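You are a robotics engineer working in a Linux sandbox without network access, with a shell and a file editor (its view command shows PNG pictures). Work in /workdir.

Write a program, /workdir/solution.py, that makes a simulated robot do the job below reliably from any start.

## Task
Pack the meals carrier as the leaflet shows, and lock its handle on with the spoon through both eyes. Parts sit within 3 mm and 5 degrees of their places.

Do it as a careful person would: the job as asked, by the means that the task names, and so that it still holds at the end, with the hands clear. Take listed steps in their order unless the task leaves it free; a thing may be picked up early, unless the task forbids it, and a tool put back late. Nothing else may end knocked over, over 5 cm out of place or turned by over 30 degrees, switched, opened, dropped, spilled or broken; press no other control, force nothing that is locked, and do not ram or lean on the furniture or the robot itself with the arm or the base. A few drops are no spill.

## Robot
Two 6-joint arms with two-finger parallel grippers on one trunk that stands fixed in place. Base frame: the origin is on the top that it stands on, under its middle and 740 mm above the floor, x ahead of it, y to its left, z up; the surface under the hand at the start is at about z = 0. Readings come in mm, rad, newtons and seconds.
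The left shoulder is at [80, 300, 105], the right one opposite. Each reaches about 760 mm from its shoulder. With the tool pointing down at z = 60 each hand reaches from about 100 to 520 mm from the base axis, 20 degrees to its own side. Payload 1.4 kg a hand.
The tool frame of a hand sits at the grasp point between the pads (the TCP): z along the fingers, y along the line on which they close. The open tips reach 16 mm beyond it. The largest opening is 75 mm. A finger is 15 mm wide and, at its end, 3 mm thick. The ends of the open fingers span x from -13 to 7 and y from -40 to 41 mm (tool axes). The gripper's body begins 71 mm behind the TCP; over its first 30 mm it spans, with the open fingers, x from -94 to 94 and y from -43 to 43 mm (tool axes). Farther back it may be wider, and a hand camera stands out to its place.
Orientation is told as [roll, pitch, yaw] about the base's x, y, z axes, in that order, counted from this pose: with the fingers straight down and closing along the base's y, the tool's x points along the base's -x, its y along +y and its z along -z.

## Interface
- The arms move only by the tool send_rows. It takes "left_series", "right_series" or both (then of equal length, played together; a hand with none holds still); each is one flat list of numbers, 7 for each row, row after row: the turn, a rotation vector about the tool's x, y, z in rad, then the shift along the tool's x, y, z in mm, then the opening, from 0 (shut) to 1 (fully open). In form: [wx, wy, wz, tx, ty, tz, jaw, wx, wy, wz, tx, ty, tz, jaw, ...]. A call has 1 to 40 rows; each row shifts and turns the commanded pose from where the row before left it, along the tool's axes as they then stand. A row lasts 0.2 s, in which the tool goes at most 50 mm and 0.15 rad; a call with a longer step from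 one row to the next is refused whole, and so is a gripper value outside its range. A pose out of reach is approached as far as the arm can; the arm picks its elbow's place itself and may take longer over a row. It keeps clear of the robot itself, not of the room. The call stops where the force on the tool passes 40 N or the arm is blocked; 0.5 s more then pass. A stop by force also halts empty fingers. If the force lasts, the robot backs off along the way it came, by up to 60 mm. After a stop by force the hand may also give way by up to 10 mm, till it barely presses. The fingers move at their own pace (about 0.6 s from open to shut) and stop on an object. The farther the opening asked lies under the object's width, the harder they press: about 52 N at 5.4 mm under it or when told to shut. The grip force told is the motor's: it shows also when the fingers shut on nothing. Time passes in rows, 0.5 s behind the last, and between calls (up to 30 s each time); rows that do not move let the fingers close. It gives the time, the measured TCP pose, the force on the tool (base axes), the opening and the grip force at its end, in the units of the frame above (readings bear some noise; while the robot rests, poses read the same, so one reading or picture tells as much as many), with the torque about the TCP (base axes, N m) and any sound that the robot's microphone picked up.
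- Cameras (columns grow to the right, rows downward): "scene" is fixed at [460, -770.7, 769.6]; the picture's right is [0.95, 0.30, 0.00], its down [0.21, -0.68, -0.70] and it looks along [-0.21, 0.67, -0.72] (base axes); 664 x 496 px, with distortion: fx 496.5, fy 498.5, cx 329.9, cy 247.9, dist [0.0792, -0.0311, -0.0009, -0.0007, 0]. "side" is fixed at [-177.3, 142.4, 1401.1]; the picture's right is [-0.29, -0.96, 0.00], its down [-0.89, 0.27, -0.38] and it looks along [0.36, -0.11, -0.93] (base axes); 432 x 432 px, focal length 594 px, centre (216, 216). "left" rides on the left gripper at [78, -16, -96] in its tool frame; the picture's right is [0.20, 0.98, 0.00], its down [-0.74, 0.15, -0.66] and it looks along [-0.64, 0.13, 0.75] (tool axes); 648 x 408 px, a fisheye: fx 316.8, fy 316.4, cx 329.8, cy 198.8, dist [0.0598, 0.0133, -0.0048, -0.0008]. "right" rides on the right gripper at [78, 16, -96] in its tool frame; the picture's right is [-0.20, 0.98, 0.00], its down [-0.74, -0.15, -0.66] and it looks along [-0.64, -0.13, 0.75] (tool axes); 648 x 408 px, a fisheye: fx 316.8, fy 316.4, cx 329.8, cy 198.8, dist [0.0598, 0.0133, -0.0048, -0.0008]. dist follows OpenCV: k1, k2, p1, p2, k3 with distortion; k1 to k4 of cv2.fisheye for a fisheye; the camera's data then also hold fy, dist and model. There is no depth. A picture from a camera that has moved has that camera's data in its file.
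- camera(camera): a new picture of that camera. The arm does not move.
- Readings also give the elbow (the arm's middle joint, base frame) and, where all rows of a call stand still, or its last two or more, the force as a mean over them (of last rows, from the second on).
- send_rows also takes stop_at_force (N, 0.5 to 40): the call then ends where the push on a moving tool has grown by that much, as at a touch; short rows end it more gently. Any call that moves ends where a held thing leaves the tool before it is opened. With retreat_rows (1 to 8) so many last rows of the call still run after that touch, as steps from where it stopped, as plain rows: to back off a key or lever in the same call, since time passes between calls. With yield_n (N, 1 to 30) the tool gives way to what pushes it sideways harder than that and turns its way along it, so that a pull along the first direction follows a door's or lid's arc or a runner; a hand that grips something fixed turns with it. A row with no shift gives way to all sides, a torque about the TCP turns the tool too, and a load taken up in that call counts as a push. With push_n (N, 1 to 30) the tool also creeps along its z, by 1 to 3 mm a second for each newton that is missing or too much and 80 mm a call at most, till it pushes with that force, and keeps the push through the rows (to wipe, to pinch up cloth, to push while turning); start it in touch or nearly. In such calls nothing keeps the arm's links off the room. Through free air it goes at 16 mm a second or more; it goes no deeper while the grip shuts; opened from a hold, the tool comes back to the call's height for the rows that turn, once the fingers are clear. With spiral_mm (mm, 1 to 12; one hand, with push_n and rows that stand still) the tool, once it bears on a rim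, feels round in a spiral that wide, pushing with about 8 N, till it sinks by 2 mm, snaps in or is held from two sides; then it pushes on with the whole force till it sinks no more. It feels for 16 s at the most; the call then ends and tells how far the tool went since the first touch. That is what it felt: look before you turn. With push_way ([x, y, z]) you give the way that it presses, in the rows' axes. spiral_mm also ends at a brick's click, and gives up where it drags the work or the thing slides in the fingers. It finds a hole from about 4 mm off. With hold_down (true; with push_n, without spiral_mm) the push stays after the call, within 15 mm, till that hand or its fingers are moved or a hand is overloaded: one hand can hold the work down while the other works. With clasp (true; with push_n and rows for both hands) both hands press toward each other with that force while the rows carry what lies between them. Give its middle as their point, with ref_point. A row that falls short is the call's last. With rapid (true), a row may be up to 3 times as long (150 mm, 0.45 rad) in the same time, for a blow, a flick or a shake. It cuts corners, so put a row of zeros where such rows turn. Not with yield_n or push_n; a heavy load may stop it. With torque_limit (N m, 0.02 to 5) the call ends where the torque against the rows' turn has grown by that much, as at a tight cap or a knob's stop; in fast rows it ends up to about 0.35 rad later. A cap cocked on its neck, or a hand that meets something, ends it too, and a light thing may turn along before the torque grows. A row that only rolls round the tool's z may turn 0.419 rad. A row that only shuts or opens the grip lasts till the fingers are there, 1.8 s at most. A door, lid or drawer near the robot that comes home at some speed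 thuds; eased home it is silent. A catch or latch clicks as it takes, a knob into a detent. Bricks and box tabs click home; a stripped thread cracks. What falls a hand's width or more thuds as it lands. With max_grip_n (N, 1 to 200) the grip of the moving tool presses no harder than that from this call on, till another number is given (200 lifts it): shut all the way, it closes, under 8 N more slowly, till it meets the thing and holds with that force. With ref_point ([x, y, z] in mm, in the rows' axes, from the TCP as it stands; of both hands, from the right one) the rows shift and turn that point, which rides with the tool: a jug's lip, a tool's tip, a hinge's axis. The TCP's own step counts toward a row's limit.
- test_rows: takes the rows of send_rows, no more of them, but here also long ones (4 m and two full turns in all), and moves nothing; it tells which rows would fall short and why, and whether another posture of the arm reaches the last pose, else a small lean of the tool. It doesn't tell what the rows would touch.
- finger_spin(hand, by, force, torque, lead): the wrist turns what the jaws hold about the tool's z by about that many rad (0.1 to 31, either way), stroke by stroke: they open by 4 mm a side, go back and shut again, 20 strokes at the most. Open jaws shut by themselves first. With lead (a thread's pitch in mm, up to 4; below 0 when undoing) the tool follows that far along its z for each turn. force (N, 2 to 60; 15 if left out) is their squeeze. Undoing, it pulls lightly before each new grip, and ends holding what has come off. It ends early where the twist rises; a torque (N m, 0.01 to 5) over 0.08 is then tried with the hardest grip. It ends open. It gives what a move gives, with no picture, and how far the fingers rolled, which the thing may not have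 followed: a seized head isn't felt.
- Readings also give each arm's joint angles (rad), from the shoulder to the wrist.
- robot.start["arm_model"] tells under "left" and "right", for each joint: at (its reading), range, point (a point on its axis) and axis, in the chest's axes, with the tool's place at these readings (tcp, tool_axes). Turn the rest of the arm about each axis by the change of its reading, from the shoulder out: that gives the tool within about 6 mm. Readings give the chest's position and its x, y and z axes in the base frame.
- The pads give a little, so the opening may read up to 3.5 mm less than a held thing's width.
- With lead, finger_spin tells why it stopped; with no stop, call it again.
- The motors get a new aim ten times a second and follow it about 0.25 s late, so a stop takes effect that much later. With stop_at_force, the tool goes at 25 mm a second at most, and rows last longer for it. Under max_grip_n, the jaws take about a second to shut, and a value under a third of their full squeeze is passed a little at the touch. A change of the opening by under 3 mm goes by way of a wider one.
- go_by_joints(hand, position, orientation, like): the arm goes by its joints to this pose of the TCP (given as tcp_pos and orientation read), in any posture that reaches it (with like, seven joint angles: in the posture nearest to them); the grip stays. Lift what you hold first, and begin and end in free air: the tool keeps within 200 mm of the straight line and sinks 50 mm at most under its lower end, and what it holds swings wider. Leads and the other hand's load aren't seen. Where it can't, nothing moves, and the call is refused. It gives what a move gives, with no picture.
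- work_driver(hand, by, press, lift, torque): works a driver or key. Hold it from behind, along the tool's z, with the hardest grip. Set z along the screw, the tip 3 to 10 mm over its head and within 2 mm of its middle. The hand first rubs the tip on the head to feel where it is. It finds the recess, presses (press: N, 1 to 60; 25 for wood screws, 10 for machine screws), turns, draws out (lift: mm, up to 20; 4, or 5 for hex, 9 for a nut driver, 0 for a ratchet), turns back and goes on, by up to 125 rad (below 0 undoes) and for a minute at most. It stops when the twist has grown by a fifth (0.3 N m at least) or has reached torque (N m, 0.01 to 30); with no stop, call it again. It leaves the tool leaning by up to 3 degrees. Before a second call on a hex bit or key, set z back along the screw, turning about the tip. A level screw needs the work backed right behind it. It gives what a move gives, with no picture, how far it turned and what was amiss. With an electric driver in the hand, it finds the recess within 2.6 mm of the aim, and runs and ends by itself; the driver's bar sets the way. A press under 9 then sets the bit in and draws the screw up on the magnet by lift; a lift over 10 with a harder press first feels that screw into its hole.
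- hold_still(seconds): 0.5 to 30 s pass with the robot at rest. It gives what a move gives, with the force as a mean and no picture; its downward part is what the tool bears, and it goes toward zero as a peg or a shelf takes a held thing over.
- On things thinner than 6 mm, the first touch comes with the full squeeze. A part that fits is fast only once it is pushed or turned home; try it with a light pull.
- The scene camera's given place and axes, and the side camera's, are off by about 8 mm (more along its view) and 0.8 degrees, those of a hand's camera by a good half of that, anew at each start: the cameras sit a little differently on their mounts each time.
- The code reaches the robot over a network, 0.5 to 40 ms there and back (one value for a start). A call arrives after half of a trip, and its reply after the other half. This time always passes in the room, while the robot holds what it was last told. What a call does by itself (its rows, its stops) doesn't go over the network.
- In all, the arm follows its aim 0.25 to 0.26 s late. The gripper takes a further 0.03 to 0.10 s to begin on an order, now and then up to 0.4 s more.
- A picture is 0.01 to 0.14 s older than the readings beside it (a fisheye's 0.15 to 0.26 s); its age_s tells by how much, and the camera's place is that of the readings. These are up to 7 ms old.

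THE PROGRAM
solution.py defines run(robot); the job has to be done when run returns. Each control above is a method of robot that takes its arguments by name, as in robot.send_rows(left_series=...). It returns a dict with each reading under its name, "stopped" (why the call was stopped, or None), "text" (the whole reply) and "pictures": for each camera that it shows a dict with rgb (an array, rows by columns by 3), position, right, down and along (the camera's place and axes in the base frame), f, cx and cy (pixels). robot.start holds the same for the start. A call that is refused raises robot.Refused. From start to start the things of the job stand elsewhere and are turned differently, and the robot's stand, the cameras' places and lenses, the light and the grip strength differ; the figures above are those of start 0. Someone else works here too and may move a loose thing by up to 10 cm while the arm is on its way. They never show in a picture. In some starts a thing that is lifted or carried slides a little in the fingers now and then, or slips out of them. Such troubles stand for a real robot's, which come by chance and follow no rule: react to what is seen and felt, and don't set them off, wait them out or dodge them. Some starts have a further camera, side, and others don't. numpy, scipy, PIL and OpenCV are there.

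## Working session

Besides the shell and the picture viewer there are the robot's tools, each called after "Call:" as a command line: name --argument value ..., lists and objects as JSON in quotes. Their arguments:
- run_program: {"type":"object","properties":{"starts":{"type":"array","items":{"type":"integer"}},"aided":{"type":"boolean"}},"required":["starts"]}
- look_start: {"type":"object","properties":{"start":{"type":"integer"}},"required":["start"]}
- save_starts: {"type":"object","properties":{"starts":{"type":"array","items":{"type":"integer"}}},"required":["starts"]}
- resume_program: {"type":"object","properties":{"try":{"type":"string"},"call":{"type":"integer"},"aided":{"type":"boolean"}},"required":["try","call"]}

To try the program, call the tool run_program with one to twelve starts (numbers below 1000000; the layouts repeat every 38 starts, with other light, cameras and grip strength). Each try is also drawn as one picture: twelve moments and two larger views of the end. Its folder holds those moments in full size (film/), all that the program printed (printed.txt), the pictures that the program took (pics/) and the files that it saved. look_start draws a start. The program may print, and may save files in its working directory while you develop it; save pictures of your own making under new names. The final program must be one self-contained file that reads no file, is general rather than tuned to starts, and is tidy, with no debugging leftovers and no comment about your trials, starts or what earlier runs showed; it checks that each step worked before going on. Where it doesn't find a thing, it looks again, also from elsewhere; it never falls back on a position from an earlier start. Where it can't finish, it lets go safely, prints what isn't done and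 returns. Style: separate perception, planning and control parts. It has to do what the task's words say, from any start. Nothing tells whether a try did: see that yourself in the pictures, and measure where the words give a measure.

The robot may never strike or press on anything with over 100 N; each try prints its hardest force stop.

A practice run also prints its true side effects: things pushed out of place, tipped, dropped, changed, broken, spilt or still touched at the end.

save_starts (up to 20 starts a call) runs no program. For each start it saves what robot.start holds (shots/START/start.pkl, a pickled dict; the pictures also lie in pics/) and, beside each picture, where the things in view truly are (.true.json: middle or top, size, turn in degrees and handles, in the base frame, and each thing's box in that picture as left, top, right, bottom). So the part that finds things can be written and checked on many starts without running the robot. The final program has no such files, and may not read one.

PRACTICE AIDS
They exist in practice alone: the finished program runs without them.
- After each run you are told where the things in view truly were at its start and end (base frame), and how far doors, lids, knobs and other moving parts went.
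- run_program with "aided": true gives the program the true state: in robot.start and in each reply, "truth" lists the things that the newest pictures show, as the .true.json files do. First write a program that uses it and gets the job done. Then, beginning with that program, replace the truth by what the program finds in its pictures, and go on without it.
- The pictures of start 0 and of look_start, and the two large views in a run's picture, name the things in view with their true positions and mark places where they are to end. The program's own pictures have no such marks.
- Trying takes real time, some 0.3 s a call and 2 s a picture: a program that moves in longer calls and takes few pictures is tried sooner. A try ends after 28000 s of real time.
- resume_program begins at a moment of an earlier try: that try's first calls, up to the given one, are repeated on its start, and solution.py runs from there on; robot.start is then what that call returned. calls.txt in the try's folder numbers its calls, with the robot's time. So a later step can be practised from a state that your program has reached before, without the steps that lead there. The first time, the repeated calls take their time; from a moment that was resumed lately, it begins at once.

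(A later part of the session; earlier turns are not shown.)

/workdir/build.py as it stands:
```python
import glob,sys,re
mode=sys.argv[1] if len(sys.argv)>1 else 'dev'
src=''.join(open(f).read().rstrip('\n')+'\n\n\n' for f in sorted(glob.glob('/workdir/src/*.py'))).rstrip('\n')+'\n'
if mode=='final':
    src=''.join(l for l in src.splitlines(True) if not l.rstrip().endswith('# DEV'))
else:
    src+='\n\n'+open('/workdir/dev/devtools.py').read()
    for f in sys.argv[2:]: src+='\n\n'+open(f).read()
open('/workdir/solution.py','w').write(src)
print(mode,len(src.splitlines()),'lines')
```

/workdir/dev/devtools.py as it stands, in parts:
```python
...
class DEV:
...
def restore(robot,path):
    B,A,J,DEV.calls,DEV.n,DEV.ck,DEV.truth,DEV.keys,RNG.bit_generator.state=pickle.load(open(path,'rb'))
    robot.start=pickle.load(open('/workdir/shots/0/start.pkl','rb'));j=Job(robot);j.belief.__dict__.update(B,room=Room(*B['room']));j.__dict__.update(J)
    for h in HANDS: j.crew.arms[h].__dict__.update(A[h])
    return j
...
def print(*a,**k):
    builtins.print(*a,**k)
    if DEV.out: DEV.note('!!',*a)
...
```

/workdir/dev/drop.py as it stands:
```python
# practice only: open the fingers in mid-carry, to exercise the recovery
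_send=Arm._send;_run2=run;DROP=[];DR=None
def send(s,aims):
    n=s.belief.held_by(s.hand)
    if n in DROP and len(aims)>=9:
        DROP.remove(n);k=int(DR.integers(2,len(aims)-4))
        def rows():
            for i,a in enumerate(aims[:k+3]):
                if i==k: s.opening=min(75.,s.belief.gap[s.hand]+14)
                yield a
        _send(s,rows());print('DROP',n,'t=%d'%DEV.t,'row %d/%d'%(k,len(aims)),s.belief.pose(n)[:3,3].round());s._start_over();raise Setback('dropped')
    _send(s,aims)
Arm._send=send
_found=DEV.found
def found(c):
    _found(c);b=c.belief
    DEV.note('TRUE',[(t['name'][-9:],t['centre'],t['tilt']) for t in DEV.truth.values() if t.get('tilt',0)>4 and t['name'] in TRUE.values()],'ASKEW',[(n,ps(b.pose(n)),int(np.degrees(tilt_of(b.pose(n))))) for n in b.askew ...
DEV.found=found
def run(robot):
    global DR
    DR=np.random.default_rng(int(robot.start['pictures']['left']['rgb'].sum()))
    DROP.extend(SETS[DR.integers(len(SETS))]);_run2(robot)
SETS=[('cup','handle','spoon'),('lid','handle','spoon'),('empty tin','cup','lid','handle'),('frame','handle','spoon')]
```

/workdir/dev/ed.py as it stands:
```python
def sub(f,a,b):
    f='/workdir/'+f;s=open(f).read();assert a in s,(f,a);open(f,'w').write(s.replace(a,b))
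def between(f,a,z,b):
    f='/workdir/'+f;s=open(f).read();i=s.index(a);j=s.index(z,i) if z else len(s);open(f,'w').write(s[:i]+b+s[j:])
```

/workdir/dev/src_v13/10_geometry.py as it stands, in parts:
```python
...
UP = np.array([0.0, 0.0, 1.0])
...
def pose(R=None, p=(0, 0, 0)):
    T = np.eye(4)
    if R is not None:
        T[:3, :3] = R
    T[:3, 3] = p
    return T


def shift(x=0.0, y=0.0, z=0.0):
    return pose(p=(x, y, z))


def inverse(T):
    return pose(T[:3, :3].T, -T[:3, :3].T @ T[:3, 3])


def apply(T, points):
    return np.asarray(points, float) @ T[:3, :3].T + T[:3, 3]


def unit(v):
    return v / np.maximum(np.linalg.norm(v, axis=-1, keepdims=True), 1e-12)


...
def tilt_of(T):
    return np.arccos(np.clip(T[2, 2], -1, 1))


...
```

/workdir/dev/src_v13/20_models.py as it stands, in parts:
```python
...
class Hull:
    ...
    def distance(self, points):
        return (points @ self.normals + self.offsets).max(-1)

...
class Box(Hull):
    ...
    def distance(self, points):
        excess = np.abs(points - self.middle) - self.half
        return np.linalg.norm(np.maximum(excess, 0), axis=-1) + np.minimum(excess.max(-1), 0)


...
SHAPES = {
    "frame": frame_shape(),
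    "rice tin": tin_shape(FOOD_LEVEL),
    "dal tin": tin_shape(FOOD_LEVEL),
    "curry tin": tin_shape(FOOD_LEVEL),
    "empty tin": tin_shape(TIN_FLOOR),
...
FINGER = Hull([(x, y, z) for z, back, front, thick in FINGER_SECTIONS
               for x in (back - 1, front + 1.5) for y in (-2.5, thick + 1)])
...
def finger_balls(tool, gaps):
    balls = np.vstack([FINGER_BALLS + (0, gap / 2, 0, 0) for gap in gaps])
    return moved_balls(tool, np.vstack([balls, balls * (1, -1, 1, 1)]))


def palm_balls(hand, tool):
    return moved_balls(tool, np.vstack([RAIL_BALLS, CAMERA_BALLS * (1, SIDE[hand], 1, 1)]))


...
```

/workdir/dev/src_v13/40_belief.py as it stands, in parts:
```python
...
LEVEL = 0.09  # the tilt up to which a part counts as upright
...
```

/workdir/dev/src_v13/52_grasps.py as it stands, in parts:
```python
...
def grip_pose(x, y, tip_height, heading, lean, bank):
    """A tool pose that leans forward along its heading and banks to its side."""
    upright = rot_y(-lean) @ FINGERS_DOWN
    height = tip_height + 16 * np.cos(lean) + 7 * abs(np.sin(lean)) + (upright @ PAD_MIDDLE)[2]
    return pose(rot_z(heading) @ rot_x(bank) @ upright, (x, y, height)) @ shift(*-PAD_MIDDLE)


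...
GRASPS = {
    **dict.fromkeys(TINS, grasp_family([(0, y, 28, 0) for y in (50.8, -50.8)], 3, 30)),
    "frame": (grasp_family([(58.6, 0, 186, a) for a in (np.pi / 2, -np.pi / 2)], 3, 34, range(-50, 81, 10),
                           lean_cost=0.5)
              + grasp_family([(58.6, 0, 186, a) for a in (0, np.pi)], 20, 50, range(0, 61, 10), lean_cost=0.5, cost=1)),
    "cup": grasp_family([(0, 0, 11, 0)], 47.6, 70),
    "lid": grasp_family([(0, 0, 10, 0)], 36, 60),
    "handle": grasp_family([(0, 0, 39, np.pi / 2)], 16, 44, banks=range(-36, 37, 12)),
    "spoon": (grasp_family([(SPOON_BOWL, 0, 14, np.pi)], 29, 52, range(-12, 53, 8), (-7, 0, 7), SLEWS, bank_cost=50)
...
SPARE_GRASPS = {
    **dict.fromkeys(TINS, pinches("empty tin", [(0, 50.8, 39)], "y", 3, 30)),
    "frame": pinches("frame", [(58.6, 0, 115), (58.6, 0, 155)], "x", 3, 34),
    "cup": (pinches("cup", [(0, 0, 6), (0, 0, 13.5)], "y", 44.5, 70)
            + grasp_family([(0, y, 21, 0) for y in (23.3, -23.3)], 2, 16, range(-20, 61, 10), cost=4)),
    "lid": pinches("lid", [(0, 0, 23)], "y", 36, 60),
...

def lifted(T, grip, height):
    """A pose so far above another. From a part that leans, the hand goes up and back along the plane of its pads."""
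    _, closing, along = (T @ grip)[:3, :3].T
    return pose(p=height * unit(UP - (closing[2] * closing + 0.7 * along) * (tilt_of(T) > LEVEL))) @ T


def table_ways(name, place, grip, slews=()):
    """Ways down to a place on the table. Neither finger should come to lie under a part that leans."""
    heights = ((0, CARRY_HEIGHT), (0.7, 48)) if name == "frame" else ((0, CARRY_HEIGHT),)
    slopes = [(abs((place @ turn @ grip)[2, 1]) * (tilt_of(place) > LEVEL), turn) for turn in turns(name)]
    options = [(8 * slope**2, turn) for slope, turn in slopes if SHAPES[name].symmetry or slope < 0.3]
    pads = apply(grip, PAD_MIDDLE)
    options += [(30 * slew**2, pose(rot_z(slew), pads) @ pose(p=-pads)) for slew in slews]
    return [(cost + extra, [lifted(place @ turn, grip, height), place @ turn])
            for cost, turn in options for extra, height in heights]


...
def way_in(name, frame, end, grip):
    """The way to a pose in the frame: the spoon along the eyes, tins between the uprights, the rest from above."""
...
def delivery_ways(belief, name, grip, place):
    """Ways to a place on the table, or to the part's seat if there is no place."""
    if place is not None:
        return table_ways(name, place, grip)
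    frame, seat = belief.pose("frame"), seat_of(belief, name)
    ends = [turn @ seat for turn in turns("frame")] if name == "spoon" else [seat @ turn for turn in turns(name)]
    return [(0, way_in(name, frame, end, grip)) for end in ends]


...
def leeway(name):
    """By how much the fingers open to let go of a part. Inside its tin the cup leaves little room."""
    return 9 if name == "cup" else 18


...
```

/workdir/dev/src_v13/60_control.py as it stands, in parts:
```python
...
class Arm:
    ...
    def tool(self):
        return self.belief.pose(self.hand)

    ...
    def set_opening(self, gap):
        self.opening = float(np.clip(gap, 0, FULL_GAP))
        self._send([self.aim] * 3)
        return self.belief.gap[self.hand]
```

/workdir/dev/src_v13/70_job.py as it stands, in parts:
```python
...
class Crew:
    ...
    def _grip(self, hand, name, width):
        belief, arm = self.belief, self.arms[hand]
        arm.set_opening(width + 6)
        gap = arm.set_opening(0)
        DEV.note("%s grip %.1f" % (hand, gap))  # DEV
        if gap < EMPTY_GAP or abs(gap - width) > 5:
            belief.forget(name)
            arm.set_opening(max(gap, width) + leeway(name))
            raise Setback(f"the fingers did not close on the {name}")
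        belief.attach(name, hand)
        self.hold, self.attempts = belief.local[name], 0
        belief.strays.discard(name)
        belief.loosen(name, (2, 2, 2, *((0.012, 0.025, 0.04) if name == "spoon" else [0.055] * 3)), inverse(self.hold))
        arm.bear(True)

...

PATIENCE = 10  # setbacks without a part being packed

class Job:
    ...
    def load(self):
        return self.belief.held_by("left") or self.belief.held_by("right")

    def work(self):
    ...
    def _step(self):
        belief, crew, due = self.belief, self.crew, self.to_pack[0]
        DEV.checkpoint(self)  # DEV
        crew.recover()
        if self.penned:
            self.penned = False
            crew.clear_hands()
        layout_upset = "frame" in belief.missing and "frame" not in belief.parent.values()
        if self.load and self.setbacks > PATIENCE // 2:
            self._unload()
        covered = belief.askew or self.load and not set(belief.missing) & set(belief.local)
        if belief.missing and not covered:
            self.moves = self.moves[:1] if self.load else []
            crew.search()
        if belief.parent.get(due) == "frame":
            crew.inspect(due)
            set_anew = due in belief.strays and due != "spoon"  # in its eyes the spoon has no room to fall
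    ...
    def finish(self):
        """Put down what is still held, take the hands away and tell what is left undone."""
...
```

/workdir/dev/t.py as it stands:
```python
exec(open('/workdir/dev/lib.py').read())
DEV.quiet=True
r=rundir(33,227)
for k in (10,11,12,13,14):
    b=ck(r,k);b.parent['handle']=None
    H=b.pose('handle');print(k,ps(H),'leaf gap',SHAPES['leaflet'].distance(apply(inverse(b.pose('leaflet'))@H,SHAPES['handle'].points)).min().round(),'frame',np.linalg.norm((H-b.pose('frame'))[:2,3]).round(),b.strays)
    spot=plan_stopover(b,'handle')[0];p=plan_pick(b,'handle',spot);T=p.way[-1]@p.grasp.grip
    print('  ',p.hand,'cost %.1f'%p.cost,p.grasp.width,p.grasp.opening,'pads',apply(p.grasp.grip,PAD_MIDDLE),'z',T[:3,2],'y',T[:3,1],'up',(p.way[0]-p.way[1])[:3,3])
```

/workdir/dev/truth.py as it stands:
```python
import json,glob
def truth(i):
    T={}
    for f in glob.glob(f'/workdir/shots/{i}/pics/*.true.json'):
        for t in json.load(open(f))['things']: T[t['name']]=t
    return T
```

```bash
cd /workdir && export OMP_NUM_THREADS=1 OPENBLAS_NUM_THREADS=1; python - <<'E'
exec(open('dev/ed.py').read())
G='src/52_grasps.py';J='src/70_job.py'
between(G,'def lifted(T, grip, height):','def table_ways','''def hooks(tool):
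    """Whether a hand is banked so far that its lower finger lies under what it grips."""
    return abs(tool[2, 1]) > 0.68


def lifted(T, grip, height):
    """A pose so far above another. Where the part leans or the hand hooks, it goes up and back along the pads."""
    _, closing, along = (T @ grip)[:3, :3].T
    slanted = tilt_of(T) > LEVEL or hooks(T @ grip)
    return pose(p=height * unit(UP - (closing[2] * closing + 0.7 * along) * slanted)) @ T


''')
sub(G,'''    return [(0, way_in(name, frame, end, grip)) for end in ends]''','''    return [(0, way_in(name, frame, end, grip)) for end in ends if not hooks(end @ grip)]''')
sub(J,'PATIENCE = 10  # setbacks without a part being packed','PATIENCE = 16  # setbacks without a part being packed')
sub(J,'PATIENCE // 2','PATIENCE // 3')
E
python dev/t.py; cat > dev/t2.py <<'E'
exec(open('/workdir/dev/lib.py').read())
DEV.quiet=True
# does any open finger sweep through the upright part on its way down, or on its way up after letting go?
for n in ('frame','empty tin','cup','lid','handle','spoon'):
  for kind,G in (('usual',GRASPS[n]),('spare',SPARE_GRASPS[n])):
    out=[]
    for g in G:
        if finger_balls(g.grip,[g.opening])[:,2].min()<0 or palm_balls('left',g.grip)[:,2].min()<8: continue
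        E=SHAPES[n].fallen;up=lifted(pose(),g.grip,1)[:3,3];m=[]
        for gap in (g.opening,g.width+leeway(n)):
            d=[]
            for h in range(0,79,2):
                P=apply(inverse(pose(p=h*up)@g.grip),E[:,:3]);P[:,1]=np.abs(P[:,1])
                d.append((FINGER.distance(P-(0,gap/2,0))-np.abs(E[:,6])).min()+2.5)
            m.append(min(d))
        out.append((round(min(m),1),np.round(m,1).tolist(),g.width,g.opening,g.grip[:3,2].round(2).tolist(),round(g.grip[2,1],2)))
    print(n,kind,len(out),'bad',sum(o[0]<1 for o in out),*[(float(o[0]),*o[1:5],float(o[5])) for o in sorted(out)[:2]])
E
python dev/t2.py
```

```text
10 [430.8 108.7 0.0 | 0.0 0.0 y88.6] leaf gap 49.0 frame 140.0 {'handle'}
   left cost 4.5 16 28 pads [ 0.    0.   50.58] z [ 0.15 -0.86 -0.49] y [ 0.01  0.5  -0.87] up [-6.3  67.37 38.8 ]
11 [430.4 109.6 0.0 | 0.0 0.0 y88.9] leaf gap 48.0 frame 140.0 {'handle'}
   left cost 4.4 16 28 pads [ 0.    0.   50.58] z [ 0.16 -0.86 -0.49] y [ 0.01  0.5  -0.87] up [-6.65 67.34 38.8 ]
12 [430.4 108.5 0.0 | 0.0 0.0 y89.2] leaf gap 49.0 frame 140.0 {'handle'}
   left cost 5.0 16 28 pads [ 0.  0. 49.] z [-0.01 -0.74 -0.67] y [ 0.01  0.67 -0.74] up [ 0.81 57.96 52.19]
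13 [429.8 108.5 0.0 | 0.0 0.0 y89.1] leaf gap 50.0 frame 139.0 {'handle'}
   left cost 4.9 16 28 pads [ 0.  0. 49.] z [-0.01 -0.74 -0.67] y [ 0.01  0.67 -0.74] up [ 0.86 57.96 52.19]
14 [429.3 108.2 0.0 | 0.0 0.0 y89.2] leaf gap 50.0 frame 139.0 {'handle'}
   left cost 4.7 16 28 pads [ 0.  0. 49.] z [-0.01 -0.74 -0.67] y [ 0.01  0.67 -0.74] up [ 0.8  57.96 52.19]
frame usual 42 bad 0 (9.0, [15.0, 9.0], 20, 50, [-0.87, 0.0, -0.5], 0.0) (9.0, [15.0, 9.0], 20, 50, [-0.77, 0.0, -0.64], 0.0)
frame spare 78 bad 0 (9.0, [15.5, 9.0], 3, 34, [0.0, -1.0, 0.0], 0.0) (9.0, [15.5, 9.0], 3, 34, [0.0, -1.0, -0.0], -0.0)
empty tin usual 14 bad 0 (2.6, [4.6, 2.6], 3, 30, [0.79, 0.0, -0.62], 0.0) (2.6, [4.6, 2.6], 3, 30, [0.79, 0.0, -0.62], 0.0)
empty tin spare 10 bad 0 (2.7, [4.9, 2.7], 3, 30, [0.0, 0.0, -1.0], 0.0) (2.7, [4.9, 2.7], 3, 30, [-0.0, 0.0, -1.0], 0.0)
cup usual 7 bad 0 (4.5, [11.2, 4.5], 47.6, 70, [0.07, 0.0, -1.0], 0.0) (4.5, [11.2, 4.5], 47.6, 70, [0.21, 0.0, -0.98], 0.0)
cup spare 28 bad 0 (1.0, [1.8, 1.0], 2, 16, [-0.34, 0.0, -0.94], 0.0) (1.0, [1.8, 1.0], 2, 16, [-0.34, 0.0, -0.94], 0.0)
lid usual 7 bad 0 (9.0, [12.0, 9.0], 36, 60, [0.07, 0.0, -1.0], 0.0) (9.0, [12.0, 9.0], 36, 60, [0.21, 0.0, -0.98], 0.0)
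lid spare 10 bad 0 (6.6, [6.6, 6.6], 36, 60, [-0.64, 0.0, -0.77], 0.0) (9.0, [11.6, 9.0], 36, 60, [-0.5, 0.0, -0.87], 0.0)
handle usual 49 bad 22 (-3.3, [-0.6, -3.3], 16, 44, [-0.36, 0.79, -0.5], 0.59) (-3.3, [-0.6, -3.3], 16, 44, [0.36, 0.79, -0.5], -0.59)
handle spare 72 bad 0 (3.5, [3.5, 6.5], 16, 28, [-0.87, 0.0, -0.5], 0.87) (3.5, [3.5, 6.5], 16, 28, [0.87, -0.0, -0.5], -0.87)
spoon usual 34 bad 0 (6.5, [8.8, 6.5], 29, 52, [-0.79, -0.08, -0.61], 0.12) (6.5, [8.8, 6.5], 29, 52, [-0.79, 0.08, -0.61], -0.12)
spoon spare 18 bad 0 (9.0, [10.5, 9.0], 9, 30, [-0.79, 0.0, -0.62], 0.0) (9.0, [10.5, 9.0], 9, 30, [-0.69, 0.0, -0.72], 0.0)
```

```bash
cd /workdir && export OMP_NUM_THREADS=1 OPENBLAS_NUM_THREADS=1; cat > dev/t2.py <<'E'
exec(open('/workdir/dev/lib.py').read())
DEV.quiet=True
E=SHAPES['handle'].fallen
for bank in (12,24,36):
  row=[]
  for lean in range(4,53,8):
    g=grip_pose(0,0,39,np.pi/2,np.radians(lean),np.radians(bank));m=[]
    for gap in (34,44,48):
        d=[]
        for h in range(0,79,2):
            P=apply(inverse(shift(z=h)@g),E[:,:3]);P[:,1]=np.abs(P[:,1]);d.append((FINGER.distance(P-(0,gap/2,0))-np.abs(E[:,6])).min()+2.5)
        m.append('%.0f'%min(d))
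    row.append('/'.join(m))
  print(bank,*row)
import collections
C=collections.Counter()
for r in sorted(glob.glob('/workdir/runs/029_*')+glob.glob('/workdir/runs/03[23]_*')):
    L=[l for l in open(r+'/trace.txt')];k=max(i for i,l in enumerate(L) if 'ERRAND handle seat' in l);j=next(i for i in range(k,len(L)) if ' held ' in L[i]);n=int(L[j-1].split('#')[1].split()[0])
    B=pickle.load(open(r+'/s%03d.pkl'%n,'rb'))['belief'];g=inverse(B['local']['handle'])
    C[(12*round(abs(np.degrees(np.arcsin(g[2,1])))/12),4+8*round((abs(np.degrees(np.arcsin(g[1,2])))-4)/8))]+=1
print(sorted(C.items()))
E
python dev/t2.py
```

```text
12 5/9/11 5/9/10 4/8/10 4/8/9 4/8/9 4/8/9 4/7/9
24 2/5/7 1/5/6 1/4/5 1/3/5 -0/3/4 -0/3/4 -0/3/4
36 -0/3/3 -1/2/3 -2/1/2 -3/0/1 -3/-1/1 -3/-1/1 -3/-1/0
[((0, 36), 2), ((0, 52), 1), ((12, 36), 11), ((12, 44), 2), ((24, 28), 5), ((24, 36), 4), ((24, 44), 1), ((36, 12), 1), ((36, 20), 4), ((36, 28), 5)]
```

```bash
cd /workdir && export OMP_NUM_THREADS=1 OPENBLAS_NUM_THREADS=1; python - <<'E'
exec(open('dev/ed.py').read())
G='src/52_grasps.py';J='src/70_job.py'
sub(G,'''    """By how much the fingers open to let go of a part. Inside its tin the cup leaves little room."""
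    return 9 if name == "cup" else 18''','''    """By how much the fingers open to let go: little inside the cup's tin, much to rise past the handle's bar."""
    return {"cup": 9, "handle": 30}.get(name, 18)''')
sub(G,'[(0, 0, 39, np.pi / 2)], 16, 44, banks','[(0, 0, 39, np.pi / 2)], 16, 46, banks')
sub(J,'''        belief, arm = self.belief, self.arms[hand]
        arm.set_opening(width + 6)''','''        belief, arm = self.belief, self.arms[hand]
        opening = arm.opening
        arm.set_opening(width + 6)''')
sub(J,'arm.set_opening(max(gap, width) + leeway(name))','arm.set_opening(opening)')
E
awk 'length>120 && !/# DEV$/' src/*.py; grep -l restore dev/*.py; cat > dev/resume.py <<'E'
CK='/workdir/runs/033_start227/ck10.pkl'
E
python - <<'E'
import base64,zlib
b=base64.b64encode(zlib.compress(open('/workdir/runs/033_start227/ck10.pkl','rb').read())).decode();print(len(b))
E
```

```text
dev/devtools.py
137296
```

```bash
cd /workdir && cat > dev/resume.py <<'E'
CK='/workdir/runs/033_start227/ck10.pkl'
def _run(robot):
    j=restore(robot,CK);j.work();j.finish()
E
python build.py dev dev/resume.py
```

```text
dev 2753 lines
```

Call:
resume_program --try "033_start227" --call 494 --aided true

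```text
start 227: the program ran to its end; ended at 865 s after 203 calls; force stops 0; side effects: none; picture: runs/034_start227/film.png
truly, at the start (base frame, mm): carrier frame middle [227.0, 69.0, 110.0], turned 24.0 degrees; boiled rice tin middle [196.0, 274.0, 24.0], turned -103.0 degrees; dal tin middle [208.0, -100.0, 24.0], turned -171.0 degrees; chicken curry tin middle [310.0, 458.0, 24.0], turned -12.0 degrees; empty tin middle [313.0, -323.0, 24.0], turned 179.0 degrees; pickle cup middle [367.0, -47.0, 14.0], turned 49.0 degrees; carrier lid middle [519.0, 411.0, 12.0], turned 49.0 degrees; carrier handle middle [449.0, 196.0, 30.0], turned -91.0 degrees; locking spoon middle [430.0, -204.0, 24.0], turned -107.0 degrees; spoon rest middle [430.0, -202.0, 12.0], turned -107.0 degrees; leaflet middle [627.0, 10.0, 133.0], turned -82.0 degrees; dough roll middle [170.0, -640.0, 37.0], turned -90.0 degrees; steel saucer middle [170.0, -640.0, 6.0], turned -90.0 degrees
truly, at the end (base frame, mm): carrier frame middle [289.0, 97.0, 110.0], turned 66.0 degrees; boiled rice tin middle [291.0, 98.0, 29.0], turned 83.0 degrees; dal tin middle [290.0, 98.0, 71.0], turned -155.0 degrees; chicken curry tin middle [290.0, 98.0, 113.0], turned -115.0 degrees; empty tin middle [290.0, 97.0, 155.0], turned -136.0 degrees; pickle cup middle [291.0, 97.0, 149.0], turned 25.0 degrees; carrier lid middle [291.0, 98.0, 185.0], turned 15.0 degrees; carrier handle middle [290.0, 97.0, 227.0], turned -114.0 degrees; locking spoon middle [281.0, 79.0, 201.0], turned -113.0 degrees; spoon rest middle [430.0, -202.0, 12.0], turned -107.0 degrees
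The carrier is packed and locked.
END t=865 real 388 cpu 27 pics 174 calls 697
```

```bash
cd /workdir && python build.py final; dev/tr 34 227 0 800 0 | cut -c1-110 | head -40
```

```text
final 2640 lines
 0 == ck10 call 494
 0 FOUND frame(291,99,66)~3 rice (292,99,-173)~2 dal t(291,99,16)~2 curry(291,99,-103)~2 empty(292,98,46)~3 cu
 0 ERRAND handle [375.0 262.4 0.0 | 0.0 0.0 y118.7]
 648 gate [ 0.1 -0.2 -1. ] 5
 650 left grip 14.0
 657 cost 0.1
 674 gate [ 0.4 1.5 -0.6] 6
 675 held [376.0 262.6 0.3 | -0.1 0.2 y118.9]
 685 == ck11 call 548
 685 ERRAND handle seat
 704 gate [-0. -0.4 0.5] 5
 706 left grip 14.0
 713 cost 0.0
 726 gate [-0.2 0.4 1.7] 4
 731 gate [ 0.3 -0.5 -0.1] 5
 732 held [-0.3 -0.5 197.5 | 0.0 0.3 y-0.0]
 740 SEATED handle 0.26 [-0.5 -0.5 197.5 | 0.0 -0.0 y-0.0] true [ 0.4 -0.9 227. ] 0 [289.0, 97.0, 110.0] 66.0
 740 == ck12 call 599
 740 ERRAND spoon seat
 755 gate [1.1 0.8 0.8] 4
 758 right grip 27.3
 765 cost 0.1
 793 gate [-0. -0.2 -0.2] 4
```

```bash
cd /workdir && cp -r src dev/src_v14 && sed -i "s/^SETS=.*/SETS=[('cup','handle','spoon'),('lid','handle','spoon'),('empty tin','lid','handle'),('frame','lid','spoon'),('dal tin','cup','spoon')]/" dev/drop.py && python build.py dev dev/drop.py
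```

```text
dev 2773 lines
```

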